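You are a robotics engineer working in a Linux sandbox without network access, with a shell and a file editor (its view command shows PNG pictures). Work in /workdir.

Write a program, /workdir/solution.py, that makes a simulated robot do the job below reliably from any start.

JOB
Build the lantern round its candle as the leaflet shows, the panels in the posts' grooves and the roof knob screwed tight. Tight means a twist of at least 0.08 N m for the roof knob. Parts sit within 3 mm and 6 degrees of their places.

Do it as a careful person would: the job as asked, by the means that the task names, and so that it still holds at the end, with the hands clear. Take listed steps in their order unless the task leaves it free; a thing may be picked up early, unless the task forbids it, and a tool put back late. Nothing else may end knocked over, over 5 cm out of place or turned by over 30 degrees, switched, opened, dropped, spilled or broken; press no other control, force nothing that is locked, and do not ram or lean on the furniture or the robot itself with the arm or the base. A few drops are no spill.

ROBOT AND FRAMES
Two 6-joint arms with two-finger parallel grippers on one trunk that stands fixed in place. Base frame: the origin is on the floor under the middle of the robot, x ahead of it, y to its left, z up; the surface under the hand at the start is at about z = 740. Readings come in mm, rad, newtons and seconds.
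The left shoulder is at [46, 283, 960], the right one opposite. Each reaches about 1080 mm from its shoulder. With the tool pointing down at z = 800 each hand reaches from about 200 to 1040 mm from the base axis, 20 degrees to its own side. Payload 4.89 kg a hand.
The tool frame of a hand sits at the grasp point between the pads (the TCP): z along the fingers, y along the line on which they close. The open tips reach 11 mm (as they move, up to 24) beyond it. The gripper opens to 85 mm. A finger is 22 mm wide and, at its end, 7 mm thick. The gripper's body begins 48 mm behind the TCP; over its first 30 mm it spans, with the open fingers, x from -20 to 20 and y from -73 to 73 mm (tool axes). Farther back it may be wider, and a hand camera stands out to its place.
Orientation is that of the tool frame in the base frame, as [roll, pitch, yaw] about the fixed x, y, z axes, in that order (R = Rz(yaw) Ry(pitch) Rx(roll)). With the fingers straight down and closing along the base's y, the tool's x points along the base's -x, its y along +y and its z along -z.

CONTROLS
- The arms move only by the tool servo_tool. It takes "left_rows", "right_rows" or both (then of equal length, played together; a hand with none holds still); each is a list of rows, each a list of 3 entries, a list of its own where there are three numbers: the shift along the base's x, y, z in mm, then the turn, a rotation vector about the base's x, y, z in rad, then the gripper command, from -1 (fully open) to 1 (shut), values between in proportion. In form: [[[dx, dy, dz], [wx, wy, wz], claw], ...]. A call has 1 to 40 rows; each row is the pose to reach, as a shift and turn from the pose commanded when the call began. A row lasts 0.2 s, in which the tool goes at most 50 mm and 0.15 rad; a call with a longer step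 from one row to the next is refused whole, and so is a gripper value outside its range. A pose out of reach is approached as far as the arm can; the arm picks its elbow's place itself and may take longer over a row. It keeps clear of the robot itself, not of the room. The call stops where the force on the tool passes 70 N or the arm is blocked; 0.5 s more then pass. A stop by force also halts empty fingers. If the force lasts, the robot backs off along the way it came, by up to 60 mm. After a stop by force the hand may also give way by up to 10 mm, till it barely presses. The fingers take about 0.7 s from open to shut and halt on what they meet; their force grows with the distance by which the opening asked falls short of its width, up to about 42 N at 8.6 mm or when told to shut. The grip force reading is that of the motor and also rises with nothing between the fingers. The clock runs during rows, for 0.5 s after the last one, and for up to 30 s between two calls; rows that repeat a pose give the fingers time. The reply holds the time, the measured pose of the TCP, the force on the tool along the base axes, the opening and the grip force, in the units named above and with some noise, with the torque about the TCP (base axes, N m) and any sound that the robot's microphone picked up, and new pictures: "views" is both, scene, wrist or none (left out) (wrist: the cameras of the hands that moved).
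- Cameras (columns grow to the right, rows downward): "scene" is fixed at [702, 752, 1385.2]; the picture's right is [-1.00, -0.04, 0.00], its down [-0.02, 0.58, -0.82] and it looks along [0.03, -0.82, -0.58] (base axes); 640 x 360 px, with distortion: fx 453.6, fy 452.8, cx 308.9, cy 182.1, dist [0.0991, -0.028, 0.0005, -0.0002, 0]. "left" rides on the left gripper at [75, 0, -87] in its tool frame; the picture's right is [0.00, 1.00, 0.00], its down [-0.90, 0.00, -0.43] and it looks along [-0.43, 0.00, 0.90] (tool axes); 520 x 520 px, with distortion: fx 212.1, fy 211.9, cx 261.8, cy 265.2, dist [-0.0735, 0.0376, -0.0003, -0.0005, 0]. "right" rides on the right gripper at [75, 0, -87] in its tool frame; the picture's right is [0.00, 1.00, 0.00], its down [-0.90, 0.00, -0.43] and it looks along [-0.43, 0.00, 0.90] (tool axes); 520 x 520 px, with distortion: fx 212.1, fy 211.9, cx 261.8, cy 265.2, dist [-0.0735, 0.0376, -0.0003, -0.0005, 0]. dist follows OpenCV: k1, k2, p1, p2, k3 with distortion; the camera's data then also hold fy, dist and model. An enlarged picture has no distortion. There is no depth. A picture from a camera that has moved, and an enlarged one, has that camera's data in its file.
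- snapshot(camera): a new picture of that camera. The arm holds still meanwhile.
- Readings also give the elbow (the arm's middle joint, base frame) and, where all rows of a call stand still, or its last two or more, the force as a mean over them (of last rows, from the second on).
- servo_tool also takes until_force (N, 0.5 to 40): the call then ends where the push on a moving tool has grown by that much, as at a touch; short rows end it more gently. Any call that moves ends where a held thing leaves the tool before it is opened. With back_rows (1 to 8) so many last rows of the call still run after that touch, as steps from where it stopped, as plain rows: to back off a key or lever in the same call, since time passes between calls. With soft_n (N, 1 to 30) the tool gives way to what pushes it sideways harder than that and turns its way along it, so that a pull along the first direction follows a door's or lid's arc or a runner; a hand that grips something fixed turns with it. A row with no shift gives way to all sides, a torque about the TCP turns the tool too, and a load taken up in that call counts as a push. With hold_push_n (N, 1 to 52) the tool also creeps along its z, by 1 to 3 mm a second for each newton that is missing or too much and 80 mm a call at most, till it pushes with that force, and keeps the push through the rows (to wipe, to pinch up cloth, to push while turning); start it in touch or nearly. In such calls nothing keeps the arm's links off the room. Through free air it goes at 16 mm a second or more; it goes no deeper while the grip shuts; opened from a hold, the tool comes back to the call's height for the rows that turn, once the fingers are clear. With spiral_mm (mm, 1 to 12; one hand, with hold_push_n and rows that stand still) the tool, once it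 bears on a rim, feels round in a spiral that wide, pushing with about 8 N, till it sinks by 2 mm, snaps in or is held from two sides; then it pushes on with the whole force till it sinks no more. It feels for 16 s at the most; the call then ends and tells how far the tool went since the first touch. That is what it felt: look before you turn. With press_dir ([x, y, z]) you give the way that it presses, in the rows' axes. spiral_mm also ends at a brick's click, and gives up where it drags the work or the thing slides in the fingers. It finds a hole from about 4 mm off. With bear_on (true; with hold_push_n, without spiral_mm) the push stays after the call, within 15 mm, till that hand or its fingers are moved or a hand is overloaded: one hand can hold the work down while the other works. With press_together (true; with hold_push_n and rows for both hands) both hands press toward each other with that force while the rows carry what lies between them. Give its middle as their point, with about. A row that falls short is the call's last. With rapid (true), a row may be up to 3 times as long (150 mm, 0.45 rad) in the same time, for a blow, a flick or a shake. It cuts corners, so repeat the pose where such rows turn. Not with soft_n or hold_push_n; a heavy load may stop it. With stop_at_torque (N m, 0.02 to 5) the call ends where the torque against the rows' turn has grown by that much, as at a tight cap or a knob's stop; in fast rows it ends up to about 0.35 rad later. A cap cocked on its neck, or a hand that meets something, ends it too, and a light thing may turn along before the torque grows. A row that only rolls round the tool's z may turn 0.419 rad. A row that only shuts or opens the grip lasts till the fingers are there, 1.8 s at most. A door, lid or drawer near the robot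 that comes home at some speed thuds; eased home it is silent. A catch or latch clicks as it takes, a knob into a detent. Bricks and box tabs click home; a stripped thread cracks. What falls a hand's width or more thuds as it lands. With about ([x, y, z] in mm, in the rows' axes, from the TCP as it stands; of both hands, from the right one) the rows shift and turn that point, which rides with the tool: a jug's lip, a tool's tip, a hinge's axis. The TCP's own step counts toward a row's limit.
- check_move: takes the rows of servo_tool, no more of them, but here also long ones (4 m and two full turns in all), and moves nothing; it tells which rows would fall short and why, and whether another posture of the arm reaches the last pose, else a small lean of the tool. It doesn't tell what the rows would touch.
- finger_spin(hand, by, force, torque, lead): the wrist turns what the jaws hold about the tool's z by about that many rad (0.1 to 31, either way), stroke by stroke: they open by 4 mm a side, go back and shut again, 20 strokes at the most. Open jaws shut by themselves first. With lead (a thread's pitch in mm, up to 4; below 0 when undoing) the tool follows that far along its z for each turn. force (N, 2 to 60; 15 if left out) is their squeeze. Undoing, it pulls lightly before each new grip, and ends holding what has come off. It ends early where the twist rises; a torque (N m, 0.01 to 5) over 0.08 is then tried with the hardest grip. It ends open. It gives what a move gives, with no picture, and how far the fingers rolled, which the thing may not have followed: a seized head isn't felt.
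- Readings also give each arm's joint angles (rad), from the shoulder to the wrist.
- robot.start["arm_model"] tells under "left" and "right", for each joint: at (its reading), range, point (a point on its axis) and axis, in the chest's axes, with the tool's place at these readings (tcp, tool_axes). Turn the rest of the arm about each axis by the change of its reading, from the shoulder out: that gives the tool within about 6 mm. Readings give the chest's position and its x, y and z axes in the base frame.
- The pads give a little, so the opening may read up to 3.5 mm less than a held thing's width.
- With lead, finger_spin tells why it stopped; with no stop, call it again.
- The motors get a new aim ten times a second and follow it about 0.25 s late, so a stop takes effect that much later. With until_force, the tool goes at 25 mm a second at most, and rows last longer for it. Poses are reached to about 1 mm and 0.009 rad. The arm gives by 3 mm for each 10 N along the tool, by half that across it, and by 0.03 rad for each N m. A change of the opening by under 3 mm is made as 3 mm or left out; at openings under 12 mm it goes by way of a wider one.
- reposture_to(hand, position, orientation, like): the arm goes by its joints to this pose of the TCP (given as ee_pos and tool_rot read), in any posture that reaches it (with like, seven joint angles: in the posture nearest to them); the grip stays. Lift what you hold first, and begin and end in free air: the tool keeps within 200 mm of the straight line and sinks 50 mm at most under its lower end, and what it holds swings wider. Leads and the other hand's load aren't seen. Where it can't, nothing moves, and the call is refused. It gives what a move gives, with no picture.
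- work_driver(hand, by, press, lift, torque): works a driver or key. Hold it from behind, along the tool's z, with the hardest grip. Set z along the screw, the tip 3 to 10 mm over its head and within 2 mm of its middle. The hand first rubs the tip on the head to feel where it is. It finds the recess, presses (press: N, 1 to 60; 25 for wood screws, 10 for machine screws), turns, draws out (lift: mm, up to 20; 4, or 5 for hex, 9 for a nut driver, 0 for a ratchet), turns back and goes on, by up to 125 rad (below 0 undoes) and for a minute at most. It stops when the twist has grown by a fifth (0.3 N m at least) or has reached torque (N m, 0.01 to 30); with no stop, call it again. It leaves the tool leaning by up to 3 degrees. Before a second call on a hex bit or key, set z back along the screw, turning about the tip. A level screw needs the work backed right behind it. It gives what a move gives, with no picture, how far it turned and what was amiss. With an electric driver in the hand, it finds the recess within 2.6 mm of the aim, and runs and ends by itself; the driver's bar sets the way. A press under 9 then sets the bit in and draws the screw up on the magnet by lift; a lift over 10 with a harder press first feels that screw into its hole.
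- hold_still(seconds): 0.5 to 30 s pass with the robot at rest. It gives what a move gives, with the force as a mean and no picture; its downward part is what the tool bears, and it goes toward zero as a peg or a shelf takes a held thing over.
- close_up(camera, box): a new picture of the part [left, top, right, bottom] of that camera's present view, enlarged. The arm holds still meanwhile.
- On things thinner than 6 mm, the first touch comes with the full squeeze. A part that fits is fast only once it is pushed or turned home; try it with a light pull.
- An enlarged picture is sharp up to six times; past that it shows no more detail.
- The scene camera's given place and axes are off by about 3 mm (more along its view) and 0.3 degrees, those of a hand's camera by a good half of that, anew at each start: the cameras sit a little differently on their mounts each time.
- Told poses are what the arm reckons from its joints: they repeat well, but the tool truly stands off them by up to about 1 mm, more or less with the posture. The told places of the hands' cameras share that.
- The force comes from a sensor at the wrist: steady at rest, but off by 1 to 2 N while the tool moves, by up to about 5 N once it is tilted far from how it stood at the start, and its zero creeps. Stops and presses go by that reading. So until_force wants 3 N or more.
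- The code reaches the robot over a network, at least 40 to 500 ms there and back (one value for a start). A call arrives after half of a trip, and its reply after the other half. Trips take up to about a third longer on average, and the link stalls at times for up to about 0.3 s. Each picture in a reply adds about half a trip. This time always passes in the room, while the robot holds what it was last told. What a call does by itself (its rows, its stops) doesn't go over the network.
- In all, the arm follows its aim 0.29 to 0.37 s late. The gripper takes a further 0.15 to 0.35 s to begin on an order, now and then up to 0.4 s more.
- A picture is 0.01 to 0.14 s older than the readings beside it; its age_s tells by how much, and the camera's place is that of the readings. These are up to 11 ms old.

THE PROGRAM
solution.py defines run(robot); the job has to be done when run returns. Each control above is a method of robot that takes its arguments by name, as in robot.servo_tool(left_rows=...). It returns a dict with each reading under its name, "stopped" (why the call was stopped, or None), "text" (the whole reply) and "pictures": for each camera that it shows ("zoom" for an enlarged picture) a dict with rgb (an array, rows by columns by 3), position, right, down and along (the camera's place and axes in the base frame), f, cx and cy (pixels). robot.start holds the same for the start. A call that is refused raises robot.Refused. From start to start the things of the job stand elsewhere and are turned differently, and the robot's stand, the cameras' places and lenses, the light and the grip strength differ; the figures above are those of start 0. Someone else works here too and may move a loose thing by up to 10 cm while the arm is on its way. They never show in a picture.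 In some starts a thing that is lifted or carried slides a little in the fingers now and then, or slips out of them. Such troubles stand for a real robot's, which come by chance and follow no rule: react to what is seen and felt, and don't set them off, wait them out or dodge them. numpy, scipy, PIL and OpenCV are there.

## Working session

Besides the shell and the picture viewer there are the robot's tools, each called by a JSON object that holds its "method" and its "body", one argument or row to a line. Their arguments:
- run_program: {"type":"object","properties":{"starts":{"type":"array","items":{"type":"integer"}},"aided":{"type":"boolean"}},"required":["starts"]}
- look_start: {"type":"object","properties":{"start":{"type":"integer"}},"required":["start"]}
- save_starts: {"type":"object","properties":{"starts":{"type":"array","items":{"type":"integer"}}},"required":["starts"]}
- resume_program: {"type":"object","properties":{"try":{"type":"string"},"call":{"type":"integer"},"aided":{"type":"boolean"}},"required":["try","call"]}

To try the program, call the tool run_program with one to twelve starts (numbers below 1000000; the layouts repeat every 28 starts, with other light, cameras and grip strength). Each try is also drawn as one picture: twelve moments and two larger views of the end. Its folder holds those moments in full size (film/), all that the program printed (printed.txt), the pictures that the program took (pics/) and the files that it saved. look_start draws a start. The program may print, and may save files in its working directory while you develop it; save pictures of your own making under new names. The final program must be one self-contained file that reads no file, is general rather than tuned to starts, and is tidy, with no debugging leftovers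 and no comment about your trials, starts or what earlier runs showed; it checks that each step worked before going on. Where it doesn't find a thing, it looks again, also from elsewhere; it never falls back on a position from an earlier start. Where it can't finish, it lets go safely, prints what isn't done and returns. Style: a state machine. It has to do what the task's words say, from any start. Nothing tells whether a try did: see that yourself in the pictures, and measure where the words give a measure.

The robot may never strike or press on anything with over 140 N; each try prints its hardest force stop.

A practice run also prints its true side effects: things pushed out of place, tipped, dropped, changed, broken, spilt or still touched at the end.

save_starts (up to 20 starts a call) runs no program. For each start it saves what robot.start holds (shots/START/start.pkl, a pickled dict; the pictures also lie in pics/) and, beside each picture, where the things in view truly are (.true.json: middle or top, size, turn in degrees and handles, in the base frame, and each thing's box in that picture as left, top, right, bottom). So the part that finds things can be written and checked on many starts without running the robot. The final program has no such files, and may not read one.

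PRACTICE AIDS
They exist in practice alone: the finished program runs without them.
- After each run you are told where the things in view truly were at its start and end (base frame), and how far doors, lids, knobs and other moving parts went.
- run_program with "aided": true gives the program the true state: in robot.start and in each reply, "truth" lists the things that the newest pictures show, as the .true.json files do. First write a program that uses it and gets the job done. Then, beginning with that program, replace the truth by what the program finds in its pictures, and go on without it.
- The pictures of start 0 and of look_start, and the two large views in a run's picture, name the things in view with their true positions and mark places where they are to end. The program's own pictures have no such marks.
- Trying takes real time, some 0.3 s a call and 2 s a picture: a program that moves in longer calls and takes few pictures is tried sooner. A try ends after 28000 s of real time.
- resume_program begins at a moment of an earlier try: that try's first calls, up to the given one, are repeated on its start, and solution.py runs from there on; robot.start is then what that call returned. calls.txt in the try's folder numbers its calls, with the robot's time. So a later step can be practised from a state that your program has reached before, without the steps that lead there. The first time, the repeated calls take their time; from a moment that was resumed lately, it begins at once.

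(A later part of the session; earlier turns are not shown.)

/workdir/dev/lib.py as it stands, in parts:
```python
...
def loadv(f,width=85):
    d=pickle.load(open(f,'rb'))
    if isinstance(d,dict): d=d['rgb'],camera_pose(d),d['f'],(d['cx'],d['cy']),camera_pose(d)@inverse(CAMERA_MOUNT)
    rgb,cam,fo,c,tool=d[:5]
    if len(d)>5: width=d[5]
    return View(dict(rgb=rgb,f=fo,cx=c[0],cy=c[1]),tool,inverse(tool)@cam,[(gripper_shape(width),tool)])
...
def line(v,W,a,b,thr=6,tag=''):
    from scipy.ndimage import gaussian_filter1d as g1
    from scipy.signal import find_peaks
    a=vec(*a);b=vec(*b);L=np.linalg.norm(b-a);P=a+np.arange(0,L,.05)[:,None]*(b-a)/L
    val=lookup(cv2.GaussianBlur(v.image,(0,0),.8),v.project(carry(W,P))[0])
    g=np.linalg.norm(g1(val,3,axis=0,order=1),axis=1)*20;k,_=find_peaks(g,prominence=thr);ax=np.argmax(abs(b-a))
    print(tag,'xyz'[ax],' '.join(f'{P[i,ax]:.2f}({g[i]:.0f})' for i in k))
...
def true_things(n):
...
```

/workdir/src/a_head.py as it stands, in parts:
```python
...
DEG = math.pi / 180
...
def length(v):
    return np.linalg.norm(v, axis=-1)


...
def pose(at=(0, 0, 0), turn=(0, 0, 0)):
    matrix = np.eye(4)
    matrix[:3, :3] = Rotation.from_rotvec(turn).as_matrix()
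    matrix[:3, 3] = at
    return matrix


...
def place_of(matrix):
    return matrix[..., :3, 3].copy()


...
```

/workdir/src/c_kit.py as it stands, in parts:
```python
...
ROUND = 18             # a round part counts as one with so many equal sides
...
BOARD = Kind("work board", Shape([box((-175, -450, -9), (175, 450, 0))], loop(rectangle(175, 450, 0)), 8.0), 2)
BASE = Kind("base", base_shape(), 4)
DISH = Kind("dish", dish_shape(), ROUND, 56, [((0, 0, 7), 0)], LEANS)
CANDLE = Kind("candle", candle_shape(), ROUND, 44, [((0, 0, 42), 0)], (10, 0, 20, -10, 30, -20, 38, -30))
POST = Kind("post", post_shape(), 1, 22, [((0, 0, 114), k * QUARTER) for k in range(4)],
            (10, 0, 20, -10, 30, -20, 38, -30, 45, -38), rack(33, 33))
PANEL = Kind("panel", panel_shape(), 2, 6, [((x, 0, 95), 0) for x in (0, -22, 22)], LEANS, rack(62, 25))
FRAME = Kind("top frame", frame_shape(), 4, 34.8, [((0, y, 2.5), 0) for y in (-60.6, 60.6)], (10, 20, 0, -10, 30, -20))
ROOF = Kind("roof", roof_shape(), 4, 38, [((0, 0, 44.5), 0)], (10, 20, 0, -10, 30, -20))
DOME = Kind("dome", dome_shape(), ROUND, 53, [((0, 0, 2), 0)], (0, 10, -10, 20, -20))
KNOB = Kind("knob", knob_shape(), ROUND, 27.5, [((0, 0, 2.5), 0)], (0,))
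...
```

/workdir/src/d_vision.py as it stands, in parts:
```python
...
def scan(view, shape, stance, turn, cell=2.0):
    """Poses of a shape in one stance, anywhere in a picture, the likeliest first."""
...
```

View /workdir/pics/m1.png

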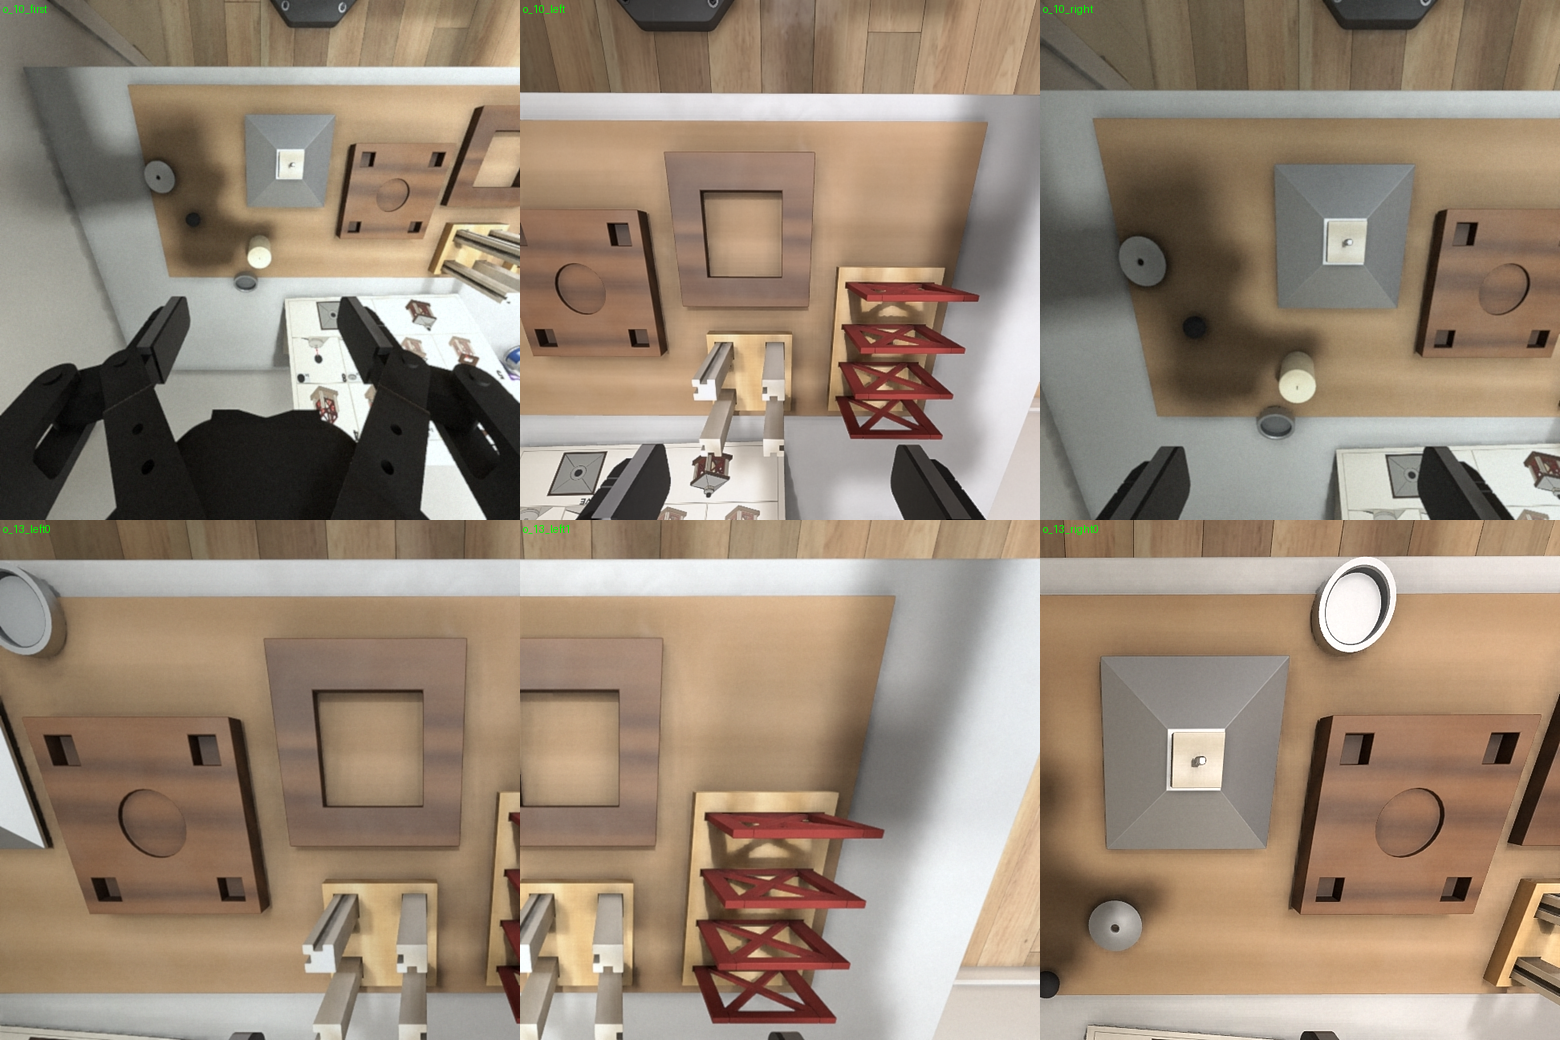

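View /workdir/start0/pics/000_scene.png

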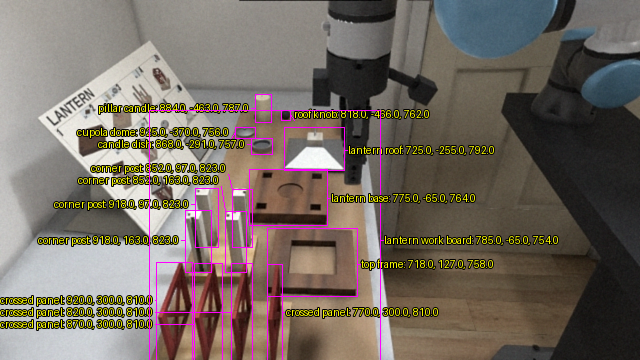

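```bash
cd /workdir/dev; cat > t4.py <<'E'
from lib import *
for n in map(int,sys.argv[1:]):
  T=true_things(n%28)
  for side,kinds in(('first',(BOARD,BASE)),('right',(BASE,ROOF,DISH,CANDLE,DOME,KNOB)),('left',(FRAME,POST,PANEL))):
    v=loadv(f'../runs/013_start{n}/{side}.pkl')
    for k in kinds:
        t=time.time(); c=scan(v,k.shape,pose(k.rest*Z),0 if k.sides==ROUND else 20*DEG if k is BOARD else 2*math.pi/max(k.sides,4 if k is POST else 1))
        hit=[i for i,(s,w) in enumerate(c) if any(th.kind is k and length((place_of(w)-place_of(th.where))[:2])<7 for th in T)]
        print(n,side,k.name,len(c),hit,[round(float(s),2) for s,w in c[:6]],f'{time.time()-t:.1f}s')
E
python3 t4.py 3 5 10 13 > /tmp/a.txt & python3 t4.py 24 25 37 43 > /tmp/b.txt; wait; cat /tmp/a.txt /tmp/b.txt | sort -k3,4 -s
```

```text
5 right base 10 [0] [0.52, 0.35, 0.23, 0.22, 0.21, 0.2] 2.1s
3 first base 11 [0] [0.7, 0.36, 0.29, 0.29, 0.28, 0.27] 2.0s
43 right base 16 [0] [0.5, 0.33, 0.21, 0.21, 0.2, 0.2] 1.9s
37 right base 17 [0] [0.49, 0.36, 0.26, 0.22, 0.2, 0.2] 2.3s
24 right base 18 [0] [0.51, 0.32, 0.22, 0.22, 0.2, 0.2] 1.9s
13 right base 19 [0] [0.51, 0.36, 0.25, 0.21, 0.2, 0.2] 2.0s
37 first base 20 [0] [0.56, 0.28, 0.27, 0.26, 0.26, 0.26] 1.9s
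13 first base 3 [0] [0.67, 0.41, 0.24] 1.9s
25 first base 30 [0] [0.5, 0.31, 0.28, 0.27, 0.26, 0.25] 2.6s
24 first base 39 [0] [0.47, 0.28, 0.28, 0.27, 0.26, 0.24] 2.0s
25 right base 6 [0] [0.52, 0.37, 0.22, 0.22, 0.19, 0.19] 2.5s
5 first base 7 [0] [0.6, 0.4, 0.25, 0.24, 0.22, 0.22] 2.3s
10 right base 7 [0] [0.52, 0.36, 0.19, 0.19, 0.19, 0.18] 2.1s
10 first base 8 [0] [0.58, 0.36, 0.28, 0.23, 0.22, 0.21] 2.5s
3 right base 9 [0] [0.52, 0.33, 0.21, 0.2, 0.2, 0.2] 3.0s
43 first base 9 [0] [0.67, 0.33, 0.28, 0.27, 0.26, 0.26] 1.9s
13 right candle 10 [1] [1.12, 0.65, 0.64, 0.63, 0.47, 0.46] 0.5s
25 right candle 26 [2] [0.72, 0.63, 0.59, 0.59, 0.48, 0.45] 0.5s
5 right candle 32 [2] [0.66, 0.62, 0.61, 0.59, 0.51, 0.44] 0.4s
3 right candle 5 [1] [1.1, 0.89, 0.78, 0.63, 0.49] 0.5s
24 right candle 6 [3] [1.08, 0.76, 0.63, 0.63, 0.44, 0.44] 0.5s
10 right candle 8 [0] [0.9, 0.72, 0.6, 0.54, 0.48, 0.48] 0.6s
37 right candle 8 [2] [1.07, 0.77, 0.73, 0.62, 0.48, 0.41] 0.5s
43 right candle 8 [3] [1.01, 0.73, 0.63, 0.58, 0.46, 0.42] 0.5s
25 right dish 13 [2] [0.62, 0.57, 0.46, 0.4, 0.38, 0.37] 0.3s
5 right dish 19 [2] [0.58, 0.5, 0.45, 0.41, 0.39, 0.38] 0.3s
3 right dish 5 [0] [0.99, 0.61, 0.58, 0.47, 0.38] 0.3s
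24 right dish 5 [0] [1.02, 0.58, 0.57, 0.36, 0.36] 0.3s
37 right dish 6 [0] [0.99, 0.61, 0.55, 0.37, 0.36, 0.36] 0.3s
13 right dish 8 [0] [1.0, 0.58, 0.45, 0.39, 0.38, 0.38] 0.3s
10 right dish 9 [] [0.62, 0.54, 0.49, 0.44, 0.37, 0.36] 0.3s
43 right dish 9 [] [0.88, 0.57, 0.53, 0.35, 0.34, 0.33] 0.3s
25 right dome 12 [0] [0.82, 0.6, 0.57, 0.55, 0.41, 0.39] 0.2s
5 right dome 18 [0] [0.75, 0.6, 0.58, 0.45, 0.44, 0.43] 0.3s
3 right dome 5 [1] [1.04, 0.83, 0.7, 0.62, 0.41] 0.3s
24 right dome 5 [1] [1.04, 0.8, 0.62, 0.55, 0.39] 0.3s
37 right dome 8 [1] [1.02, 0.87, 0.6, 0.53, 0.4, 0.39] 0.3s
43 right dome 8 [1] [0.92, 0.78, 0.6, 0.5, 0.4, 0.37] 0.2s
10 right dome 9 [0] [0.83, 0.8, 0.57, 0.52, 0.41, 0.37] 0.3s
13 right dome 9 [1] [1.02, 0.68, 0.61, 0.55, 0.42, 0.41] 0.3s
5 right knob 124 [1] [0.5, 0.5, 0.47, 0.45, 0.45, 0.44] 0.3s
37 right knob 28 [0] [0.74, 0.48, 0.48, 0.44, 0.42, 0.41] 0.3s
13 right knob 37 [0] [0.73, 0.47, 0.47, 0.45, 0.44, 0.42] 0.3s
25 right knob 39 [0] [0.72, 0.52, 0.51, 0.47, 0.47, 0.46] 0.3s
3 right knob 40 [0] [0.65, 0.5, 0.48, 0.44, 0.44, 0.41] 0.2s
43 right knob 64 [0] [0.55, 0.5, 0.48, 0.42, 0.42, 0.42] 0.3s
10 right knob 70 [0] [0.51, 0.47, 0.45, 0.45, 0.43, 0.42] 0.3s
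24 right knob 87 [0] [0.52, 0.51, 0.5, 0.46, 0.44, 0.42] 0.3s
5 left panel 67 [3, 5, 12, 16] [0.86, 0.84, 0.71, 0.68, 0.68, 0.68] 1.4s
13 left panel 73 [2, 6, 8, 26] [0.84, 0.84, 0.69, 0.68, 0.67, 0.66] 1.6s
37 left panel 73 [4, 7, 8, 25] [0.83, 0.82, 0.76, 0.73, 0.67, 0.66] 1.4s
24 left panel 75 [5, 6, 10, 35] [0.88, 0.86, 0.69, 0.69, 0.68, 0.68] 1.6s
10 left panel 77 [3, 5, 10, 33] [0.79, 0.77, 0.75, 0.71, 0.7, 0.69] 1.4s
25 left panel 79 [3, 5, 6, 25] [0.78, 0.77, 0.73, 0.72, 0.71, 0.7] 1.6s
43 left panel 91 [2, 4, 9, 33] [0.82, 0.81, 0.74, 0.69, 0.67, 0.65] 1.4s
3 left panel 95 [2, 11, 12, 20] [0.83, 0.82, 0.72, 0.71, 0.7, 0.69] 1.7s
10 left post 131 [0, 4, 10, 129] [0.42, 0.36, 0.34, 0.32, 0.31, 0.31] 0.4s
43 left post 143 [0, 9, 30, 106] [0.38, 0.34, 0.33, 0.3, 0.3, 0.29] 0.4s
13 left post 154 [0, 11, 23, 70] [0.35, 0.35, 0.33, 0.31, 0.31, 0.3] 0.4s
3 left post 157 [0, 4, 7, 96] [0.37, 0.35, 0.34, 0.34, 0.33, 0.3] 0.4s
37 left post 159 [0, 9, 128] [0.36, 0.34, 0.34, 0.32, 0.31, 0.29] 0.4s
24 left post 160 [2, 9, 16, 118] [0.37, 0.36, 0.36, 0.31, 0.3, 0.29] 0.5s
5 left post 162 [0, 6, 11, 114] [0.37, 0.33, 0.33, 0.32, 0.29, 0.29] 0.4s
25 left post 169 [2, 4, 13, 76] [0.36, 0.35, 0.34, 0.33, 0.31, 0.3] 0.5s
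24 right roof 24 [0] [0.53, 0.3, 0.28, 0.28, 0.26, 0.25] 4.2s
5 right roof 33 [0] [0.5, 0.28, 0.27, 0.27, 0.26, 0.25] 4.1s
3 right roof 34 [0] [0.49, 0.27, 0.26, 0.25, 0.23, 0.22] 4.6s
13 right roof 42 [0] [0.49, 0.32, 0.31, 0.28, 0.28, 0.28] 4.1s
43 right roof 42 [0] [0.47, 0.27, 0.27, 0.27, 0.26, 0.26] 4.0s
37 right roof 48 [0] [0.48, 0.28, 0.28, 0.28, 0.28, 0.27] 4.3s
25 right roof 51 [0] [0.46, 0.27, 0.26, 0.26, 0.26, 0.25] 5.1s
10 right roof 60 [0] [0.42, 0.27, 0.26, 0.25, 0.25, 0.24] 4.5s
3 left top frame 28 [0] [0.75, 0.51, 0.49, 0.48, 0.42, 0.41] 1.6s
5 left top frame 24 [0] [0.77, 0.51, 0.46, 0.45, 0.44, 0.43] 1.8s
10 left top frame 30 [0] [0.77, 0.54, 0.51, 0.49, 0.43, 0.42] 2.2s
13 left top frame 29 [0] [0.73, 0.5, 0.47, 0.46, 0.42, 0.41] 1.6s
24 left top frame 31 [0] [0.73, 0.49, 0.48, 0.47, 0.41, 0.41] 2.2s
25 left top frame 31 [0] [0.74, 0.5, 0.49, 0.48, 0.39, 0.39] 2.0s
37 left top frame 34 [0] [0.72, 0.48, 0.45, 0.44, 0.43, 0.43] 1.6s
43 left top frame 24 [0] [0.81, 0.54, 0.51, 0.49, 0.44, 0.43] 1.6s
3 first work board 183 [0] [0.34, 0.31, 0.3, 0.29, 0.28, 0.28] 2.9s
5 first work board 206 [0] [0.33, 0.31, 0.3, 0.29, 0.28, 0.27] 3.4s
10 first work board 146 [0] [0.37, 0.33, 0.32, 0.31, 0.31, 0.31] 2.5s
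13 first work board 177 [0] [0.4, 0.34, 0.32, 0.32, 0.32, 0.32] 2.5s
24 first work board 136 [0] [0.38, 0.36, 0.34, 0.34, 0.34, 0.33] 3.2s
25 first work board 156 [0] [0.39, 0.36, 0.35, 0.35, 0.35, 0.34] 3.3s
37 first work board 166 [0] [0.36, 0.33, 0.33, 0.33, 0.32, 0.32] 2.5s
43 first work board 226 [0] [0.3, 0.29, 0.28, 0.27, 0.27, 0.27] 2.5s
```

```bash
cd /workdir/dev; cat > t5.py <<'E'
from lib import *
for n in(13,24):
    v=loadv(f'../runs/013_start{n}/left1.pkl'); v0=loadv(f'../runs/013_start{n}/left.pkl')
    T=true_things(n); b=place_of(T[1].where)
    for z in(20,):
        W=pose(b+(110,195,z))
        line(v0,W,(-80,0,0),(0,0,0),tag='postrack'); line(v0,W,(0,0,0),(80,0,0),tag='postrack'); line(v0,W,(-45,-80,0),(-45,80,0),tag='postrack')
        W=pose(b+(70,365,z))
        line(v,W,(-130,-58,0),(130,-58,0),tag='panelrack');  line(v,W,(-90,-90,0),(-90,90,0),tag='panelrack')
E
python3 t5.py; ls ../runs/0{09,10,11,12}*/ | head -80; cat ../shots/13/pics/000_left.true.json | head -c 1500
```

```text
postrack x -60.05(12) -56.55(27)
postrack x 52.95(14) 61.65(11)
postrack y -55.65(12) -45.15(15) -37.15(13) -29.60(7) -20.35(19) 19.65(13) 45.00(15) 53.95(17)
panelrack x -95.55(27) 93.05(11) 102.10(13)
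panelrack y -66.10(24) -62.80(52) 60.40(39) 73.60(7)
postrack x -58.80(12) -54.80(30)
postrack x 55.45(15) 61.90(14)
postrack y -52.75(11) -43.60(11) -36.60(8) -19.40(11) 21.65(11) 47.40(8) 56.20(23)
panelrack x -94.75(26) 95.20(12) 103.45(16)
panelrack y -63.65(25) -60.95(47) 63.55(30) 76.45(16)
../runs/009_start4/:
calls.txt
domeW.pkl
dome_on.pkl
dome_under.pkl
end.pkl
film
film.png
frameW.pkl
frame_under.pkl
frame_under2.pkl
knobW.pkl
knob_on.pkl
knob_spun.pkl
knob_under.pkl
leaflet.pkl
pics
printed.txt
roofW.pkl
roof_under.pkl
solution.py
v001_frame_held.png
v002_frame_under.png
v003_frame_under2.png
v004_roof_held.png
v005_roof_under.png
v006_dome_held.png
v007_dome_under.png
v008_hover.png
v009_hover.png
v010_dome_on.png
v011_knob_held.png
v012_knob_under.png
v013_hover.png
v014_hover.png
v015_knob_on.png
v016_knob_spun.png
v017_knob_spun.png
v018_knob_spun.png
v019_knob_spun.png
v020_end.png
v021_leaflet.png

../runs/010_start1/:
calls.txt
domeW0.pkl
domeW65.pkl
dome_under0.pkl
dome_under65.pkl
film
film.png
frameW.pkl
frame_under.pkl
frame_under2.pkl
frame_under3.pkl
knobW0.pkl
knobW65.pkl
knob_under0.pkl
knob_under65.pkl
pics
printed.txt
roofW0.pkl
roofW65.pkl
roof_under0.pkl
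roof_under65.pkl
solution.py
v001_frame_under.png
v002_frame_under2.png
v003_frame_under3.png
v004_roof_under65.png
v005_roof_under0.png
v006_dome_under65.png
v007_dome_under0.png
v008_knob_under65.png
v009_knob_under0.png

../runs/011_start6/:
calls.txt
film
film.png
{"time_s": 0.0, "things": [{"name": "candle dish", "centre": [622.0, -37.0, 757.0], "size": [56.0, 56.0, 16.0], "yaw": 85.0, "tilt": 0, "foot_top_z": [749.0, 765.0], "box": [-20, 191, 21, 225]}, {"name": "pillar candle", "centre": [745.0, -352.0, 787.0], "size": [44.0, 44.0, 77.0], "yaw": 176.0, "tilt": 0, "foot_top_z": [749.0, 826.0]}, {"name": "corner post", "centre": [852.0, 263.0, 823.0], "size": [22.0, 22.0, 140.0], "yaw": -90.0, "tilt": 0, "foot_top_z": [753.0, 893.0]}, {"name": "crossed panel", "centre": [770.0, 400.0, 810.0], "size": [103.0, 6.0, 115.0], "yaw": -90.0, "tilt": 0, "foot_top_z": [753.0, 868.0], "box": [204, 281, 267, 315]}, {"name": "corner post", "centre": [852.0, 197.0, 823.0], "size": [22.0, 22.0, 140.0], "yaw": -180.0, "tilt": 0, "foot_top_z": [753.0, 893.0], "box": [111, 309, 157, 356]}, {"name": "crossed panel", "centre": [820.0, 400.0, 810.0], "size": [103.0, 6.0, 115.0], "yaw": -90.0, "tilt": 0, "foot_top_z": [753.0, 868.0], "box": [207, 301, 267, 337]}, {"name": "corner post", "centre": [918.0, 263.0, 823.0], "size": [22.0, 22.0, 140.0], "yaw": 0.0, "tilt": 0, "foot_top_z": [753.0, 893.0], "box": [158, 332, 192, 388]}, {"name": "crossed panel", "centre": [870.0, 400.0, 810.0], "size": [103.0, 6.0, 115.0], "yaw": -90.0, "tilt": 0, "foot_top_z": [753.0, 868.0], "box": [210, 319, 267, 357]}, {"name": "corner post", "centre": [918.0, 197.0, 823.0], "size": [22.0, 22.0, 140.0], "yaw": -90.0, "tilt": 0, "foot_top_z": [753.0, 893.0]}, {"name": "crossed
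```

```bash
cd /workdir; ls old/src_v0; cat dev/cal.py; cat dev/x4.py; cat runs/009_start4/printed.txt | cut -c1-260 | head -120
```

```text
a_head.py
b_shapes.py
c_vision.py
d_arm.py
import sys,pickle,glob,time
exec(''.join(open('/workdir/src/'+f).read() for f in ['a_head.py','b_shapes.py','c_vision.py']))
np.set_printoptions(precision=2,suppress=True,linewidth=170)
D='/workdir/runs/007_start6/'
M=np.eye(4);M[:3,:3]=Rotation.from_matrix(np.array([[0,1,0],[-.9028,0,-.4301],[-.4301,0,.9028]]).T).as_matrix();M[:3,3]=[75,0,-87]
def toolpose(p):
    T=np.eye(4);T[:3,3],T[:3,:3]=p['tool'];return T
def draw(view,items,name):
    im=cv2.resize(view.rgb.astype('u1'),None,fx=2,fy=2,interpolation=cv2.INTER_CUBIC)
    for sh,w in items:
        for u,v in view.trace(sh,w)[1]: cv2.circle(im,(int((2*u+.5)*16),int((2*v+.5)*16)),14,(0,255,0),-1,cv2.LINE_AA,4)
    cv2.imwrite(name,im[...,::-1])
if __name__=='__main__':
  for side in ['left','right']:
    data=[]
    for k in range(14):
        p=pickle.load(open(D+f'cal_{side}_{k}.pkl','rb'))
        T=toolpose(p);C=camera_pose(p)
        v=View(p,C,[(gripper_shape(85),T)])
        t0=time.time()
        w,s=locate([v],BASE,pose((775,35,749)),freedoms((3,3,0),(0,0,.02)))
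        w=refine([v],BASE,w,freedoms((3,3,3),(.01,.01,.02)))
        d=C@inverse(T@M)
        print(side,k,place_of(w)-[775,35,749],turn_between(np.eye(4),w)/DEG,'%.2f %.2f'%(s,support([v],BASE,w)[0]),'%.2fs'%(time.time()-t0),'cam-tool',place_of(C)-place_of(T@M),turn_between(T@M,C)/DEG)
        data.append((T,C,inverse(C)@w))
        if k in(0,6): draw(v,[(BASE,w)],f'/workdir/pics/d_{side}{k}.png')
    from scipy.optimize import least_squares
    for mode in ['cam','tool']:
        def res(x):
            B=pose(x[6:9]+vec(775,35,764),x[9:12]);m=pose(x[:3],x[3:6])
            o=[]
            for T,C,rel in data:
                e=(C if mode=='cam' else T@M)@m@rel@pose((0,0,15))
                o.append(np.r_[place_of(e)-place_of(B),turn_between(B,e)*100])
            return np.array(o).ravel()
        r=least_squares(res,np.zeros(12));print(mode,'mount',r.x[:3],r.x[3:6]/DEG,'base',r.x[6:9],r.x[9:]/DEG,'rms',r.fun.reshape(-1,6).std(0))
def keep(v,name): pickle.dump((v.rgb.astype('u1'),v.camera,v.f,v.centre,v.tool),open(name+'.pkl','wb')); draw(v,[],name)
def run(robot):
    L=Hand(robot,'left'); R=Hand(robot,'right')
    T={t['name']:vec(*t['centre']) for t in robot.start['truth']}
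    # frame
    c=T['top frame']; L.jaws(55)
    g=tool_pose((c[0],c[1]+60.6,749+22),0); L.move(shifted(g,(0,0,150))); L.move(g,step=20,until_force=15); show(L,'at frame')
    L.jaws(0); show(L,'shut'); F=pose((c[0],c[1],749)); rel=inverse(L.tool)@F
    L.shift((0,0,40),step=8); L.shift((0,0,0),rest=3); show(L,'lifted'); v=L.look(carry(L.tool@rel,FRAME.corners)); draw(v,[(FRAME,v.tool@rel)],'frame_held')
    L.move(tool_pose((600,200,1000))); L.move(tool_pose((600,120,1000),0,0,0)@pose(turn=(-65*DEG,0,0))); show(L,'tilted'); W=L.tool@rel; print(W)
    R.move(R.facing(place_of(W),300,90*DEG,55*DEG)); show(R,'looker')
    v=R.look(carry(W,FRAME.corners)); keep(v,'frame_under'); pickle.dump(W,open('frameW.pkl','wb'))
    v=R.look(carry(W,square(20,0,58,-58))); keep(v,'frame_under2')
    R.move(tool_pose((520,-250,1000)))
    L.move(tool_pose((600,200,1000))); L.move(shifted(g,(0,0,30))); L.move(shifted(g,(0,0,-3)),step=3,until_force=5); L.jaws(55); L.shift((0,0,200))
    L.move(tool_pose((520,300,1000))); L.jaws(85)
    for name,shape,z,w,yaw in [('lantern roof',ROOF,749+44+22,60,0),('cupola dome',DOME,749+20,75,0),('roof knob',KNOB,749+24.5,50,0)]:
        c=T[name]; R.jaws(w); g=tool_pose((c[0],c[1],z),yaw*DEG); R.move(shifted(g,(0,0,150))); R.move(shifted(g,(0,0,30)));R.move(g,step=6,until_force=15); show(R,'at '+name)
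        R.jaws(0); show(R,'shut'); rel=inverse(R.tool)@pose((c[0],c[1],749))
        R.shift((0,0,30),step=8); R.shift((0,0,0),rest=3); show(R,'lifted'); v=R.look(carry(R.tool@rel,shape.corners),15); draw(v,[(shape,v.tool@rel)],name.split()[1]+'_held')
        R.shift((0,0,120))
        R.move(tool_pose((600,-100,1000),0,0,0)@pose(turn=(65*DEG,0,0))); W=R.tool@rel
        L.move(L.facing(place_of(W),300 if shape is ROOF else 220,-90*DEG,55*DEG)); show(L,'looker')
        v=L.look(carry(W,shape.corners),8); keep(v,name.split()[1]+'_under'); pickle.dump(W,open(name.split()[1]+'W.pkl','wb'))
        L.move(tool_pose((520,300,1000)))
        if shape is ROOF:
            R.move(shifted(g,(0,0,100)));R.move(shifted(g,(0,0,10)));R.move(shifted(g,(0,0,-3)),step=3,until_force=5); R.jaws(w); roof=R.tool@rel; R.shift((0,0,100))
        else:
            goal=roof@pose((0,0,90)); R.move(shifted(goal,(0,0,80))@inverse(rel)); R.settle(goal@inverse(rel))
            for it in range(2):
                v=R.look(carry(goal,box((-30,-30,-35),(30,30,20))))
                W,s=locate([v],shape,v.tool@rel,freedoms((1.5,1.5,0))); rel=inverse(v.tool)@W
                roof,s2=locate([v],ROOF,roof,freedoms((1.5,1.5,0)),[(shape,W)]); goal=roof@pose((0,0,90))
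                print('err',place_of(W)-place_of(goal),s,s2); draw(v,[(shape,W),(ROOF,roof)],'hover')
                R.settle(shifted(R.tool,place_of(goal)-place_of(W)))
            R.shift((0,0,-35),step=2,until_force=5); show(R,'down'); print('   foot',place_of(R.tool@rel)-place_of(roof))
            if shape is DOME:
                R.jaws(w); R.shift((0,0,60)); v=R.look(carry(goal,box((-30,-30,-35),(30,30,20)))); keep(v,'dome_on'); R.shift((0,0,60))
            else:
                R.shift((0,0,0),rest=4,hold_push_n=5); show(R,'pressed'); print('   foot',place_of(R.tool@rel)-place_of(roof))
                v=R.look(carry(goal,box((-30,-30,-35),(30,30,20)))); keep(v,'knob_on')
                for k in range(4):
                    R.read(robot.finger_spin(hand='right',by=12,force=20,torque=0.12,lead=1.5)); show(R,'spun'); print('   foot',place_of(R.tool@rel)-place_of(roof))
                    v=R.look(carry(goal,box((-30,-30,-35),(30,30,20)))); keep(v,'knob_spun')
                    truth(R,'roof')
                R.jaws(60); R.shift((0,0,80))
    v=R.look(carry(roof,ROOF.corners)); keep(v,'end')
    R.move(tool_pose((800,-100,1100),0,25*DEG)); v=R.look([(1000,-300,740),(1200,300,1000),(1000,300,740)]); keep(v,'leaflet')
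    truth(R,'o')
at frame       t11.2 p[718.13 187.46 770.93] r[-0.03  0.11 -0.09] F[-0.4  0.   0.7] T[ 0.   -0.06  0.  ] w55.2 g0.1 
shut           t13.1 p[718.63 187.86 772.83] r[-0.03 -0.11  0.02] F[-1.2 -0.1  6.1] T[ 0.14  0.2  -0.04] w34.0 g28.9 
lifted         t16.9 p[717.73 188.06 810.63] r[0.09 0.   0.02] F[-0.5 -0.1 -1.6] T[ 0.12 -0.06 -0.02] w34.0 g29.0 
tilted         t22.5 p[ 600.38  119.59 1000.92] r[64.89 -0.32 -0.05] F[-3.8  0.2 -4.6] T[ 0.3  -0.11 -0.45] w34.0 g28.9 
[[  1.    -0.    -0.   599.93]
 [ -0.     0.42  -0.91 115.38]
 [  0.     0.91   0.42 935.7 ]
 [  0.     0.     0.     1.  ]]
      >> 25.0 ['right hand out of reach, approached as far as the arm can: row 8 (row 8: the arm would meet the other arm; short by 14.0 mm and 0.105 rad)']
looker         t25.0 p[ 581.76 -161.62 1010.08] r[ 23.71 -23.71  45.46] F[-0.4 -1.6 -1.5] T[ 0.28 -0.09  0.05] w85.2 g0.0 
at lantern roof t52.9 p[ 724.43 -255.04  815.75] r[0.09 0.11 0.09] F[ 0.4 -0.4  0.2] T[0.05 0.06 0.01] w60.4 g0.0 
shut           t55.4 p[ 724.33 -255.04  815.75] r[0.09 0.11 0.09] F[ 0.3 -0.6  0.1] T[ 0.09  0.03 -0.01] w38.0 g28.9 
lifted         t59.0 p[ 724.63 -254.94  845.45] r[0.09 0.11 0.09] F[ 0.1  0.  -2.9] T[0.   0.02 0.  ] w38.0 g28.6 
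      >> 66.0 ['left hand out of reach, approached as far as the arm can: row 6 (row 6: the arm would meet the other arm; short by 15.0 mm and 0.087 rad)']
looker         t66.0 p[ 553.48  185.99 1014.02] r[-17.56 -17.42 -33.37] F[1.3 2.  0.8] T[-0.18  0.23 -0.17] w85.2 g0.0 
at cupola dome t86.7 p[ 900.42 -427.23  768.73] r[0.21 0.23 0.21] F[0.1 0.2 0.4] T[-0.04  0.02  0.01] w75.6 g0.0 
shut           t89.2 p[ 900.12 -426.93  769.83] r[0.03 0.23 0.21] F[ 0.2 -0.6  2.9] T[-0.01  0.04 -0.01] w51.6 g28.2 
lifted         t92.7 p[ 899.92 -426.43  798.23] r[0.03 0.23 0.21] F[ 0.   0.1 -0.2] T[-0.02  0.01 -0.01] w51.6 g28.7 
      >> 100.2 ['left hand out of reach, approached as far as the arm can: row 5 (row 5: the arm would meet the other arm; short by 9.0 mm and 0.052 rad)']
looker         t100.2 p[ 547.95  187.9  1014.62] r[-14.85 -15.4  -29.49] F[1.5 1.2 0.4] T[-0.09  0.24 -0.13] w85.2 g0.1 
err [-0.15  0.04 -0.31] 0.7500958244288058 0.5606267274471751
err [-0.12  0.01 -0.3 ] 0.7758300667346427 0.5798133677635037
down           t116.6 p[ 725.99 -255.07  832.32] r[-0.09  0.4  -0.09] F[0.8 0.  1.5] T[ 0.01  0.12 -0.01] w51.6 g28.8 stopped in row 18 : the force on the tool change
   foot [ 0.05 -0.27 62.3 ]
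at roof knob   t129.3 p[ 728.16 -364.54  775.22] r[ 0.09 -0.   -0.09] F[-0.6 -0.9  4. ] T[0.06 0.09 0.04] w49.6 g0.1 
shut           t131.4 p[ 728.26 -363.94  773.92] r[ 0.09 -0.06  0.03] F[0.2 0.4 0.3] T[-0.06  0.04  0.  ] w27.6 g29.1 
lifted         t135.0 p[ 727.96 -363.74  803.62] r[ 0.09 -0.06  0.03] F[ 0.2 -0.1 -0.5] T[0.03 0.03 0.  ] w27.6 g28.5 
      >> 141.9 ['left hand out of reach, approached as far as the arm can: row 5 (row 5: the arm would meet the other arm; short by 12.0 mm and 0.07 rad)']
looker         t141.9 p[ 548.23  187.97 1013.22] r[-14.88 -14.86 -28.7 ] F[1.6 2.  0.9] T[-0.18  0.24 -0.14] w85.2 g0.0 
err [-1.4   1.77 -0.29] 0.7205871010110492 0.39424677964365273
err [-0.26 -0.02 -0.83] 0.7068285700820741 0.4083114632335987
down           t166.3 p[ 724.23 -256.06  855.99] r[ 0.09 -0.11  0.32] F[-0.4  0.4  1.4] T[-0.05 -0.05  0.01] w27.2 g29.2 stopped in row 7 : the force on the tool changed
   foot [-0.32  0.3  81.89]
pressed        t168.2 p[ 724.23 -255.96  855.99] r[ 0.09 -0.11  0.32] F[-1.   0.5  4.4] T[-0.1   0.02  0.  ] w27.2 g28.9 
   foot [-0.32  0.4  81.89]
      >> 211.2 ['fingers rolled: 12.008', 'strokes: 5']
spun           t211.2 p[ 723.46 -255.32  855.37] r[   0.17   -0.56 -147.  ] F[-0.2  0.8  0.3] T[-0.12 -0.01  0.  ] w41.2 g0.0 
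   foot [ 4.47  3.84 81.27]
    TRUE lantern roof [724.0, -255.0, 792.0] -102.0 0 [749.0, 835.0]
    TRUE roof knob [724.0, -255.0, 842.0] -47.0 0 [829.0, 855.0]
      >> 263.8 ['fingers rolled: 12.008', 'strokes: 5']
spun           t263.8 p[ 723.71 -254.36  853.81] r[  -0.09   -0.75 -114.79] F[-0.4 -0.1  0.2] T[ 0.   -0.05  0.  ] w41.2 g0.1 
   foot [ 3.15  5.59 79.69]
    TRUE lantern roof [725.0, -255.0, 792.0] -110.0 0 [749.0, 835.0]
    TRUE roof knob [725.0, -255.0, 841.0] -6.0 0 [828.0, 854.0]
      >> 316.1 ['fingers rolled: 12.008', 'strokes: 5']
spun           t316.1 p[ 723.16 -254.26  852.54] r[ -1.18  -0.54 -82.08] F[-0.7  0.5 -0.1] T[-0.07 -0.08  0.01] w39.2 g0.0 
   foot [ 0.49  5.32 78.4 ]
    TRUE lantern roof [724.0, -255.0, 792.0] -112.0 0 [749.0, 835.0]
    TRUE roof knob [724.0, -255.0, 839.0] 27.0 0 [826.0, 852.0]
      >> 368.2 ['fingers rolled: 12.008', 'strokes: 5']
spun           t368.2 p[ 723.15 -253.27  853.72] r[ -1.35  -0.02 -49.71] F[-0.8  0.3  0.6] T[-0.05 -0.1   0.  ] w39.2 g0.1 
   foot [-1.07  5.22 79.61]
    TRUE lantern roof [724.0, -254.0, 792.0] -177.0 0 [749.0, 835.0]
    TRUE roof knob [724.0, -254.0, 838.0] 61.0 0 [825.0, 851.0]
    TRUE corner post [852.0, 163.0, 823.0] -90.0 0 [753.0, 893.0]
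    TRUE crossed panel [770.0, 300.0, 810.0] -90.0 0 [753.0, 868.0]
    TRUE corner post [852.0, 97.0, 823.0] -180.0 0 [753.0, 893.0]
    TRUE crossed panel [820.0, 300.0, 810.0] -90.0 0 [753.0, 868.0]
    TRUE corner post [918.0, 163.0, 823.0] 0.0 0 [753.0, 893.0]
    TRUE crossed panel [870.0, 300.0, 810.0] -90.0 0 [753.0, 868.0]
    TRUE corner post [918.0, 97.0, 823.0] -90.0 0 [753.0, 893.0]
    TRUE crossed panel [920.0, 300.0, 810.0] -90.0 0 [753.0, 868.0]
    TRUE top frame [718.0, 129.0, 758.0] -90.0 0 [749.0, 767.0]
    TRUE lantern roof [724.0, -254.0, 792.0] -177.0 0 [749.0, 835.0]
    TRUE cupola dome [724.0, -254.0, 818.0] -158.0 0 [811.0, 825.0]
    TRUE roof knob [724.0, -254.0, 838.0] 61.0 0 [825.0, 851.0]
    TRUE lantern work board [785.0, -65.0, 754.0] -90.0 0 [740.0, 769.0]
```

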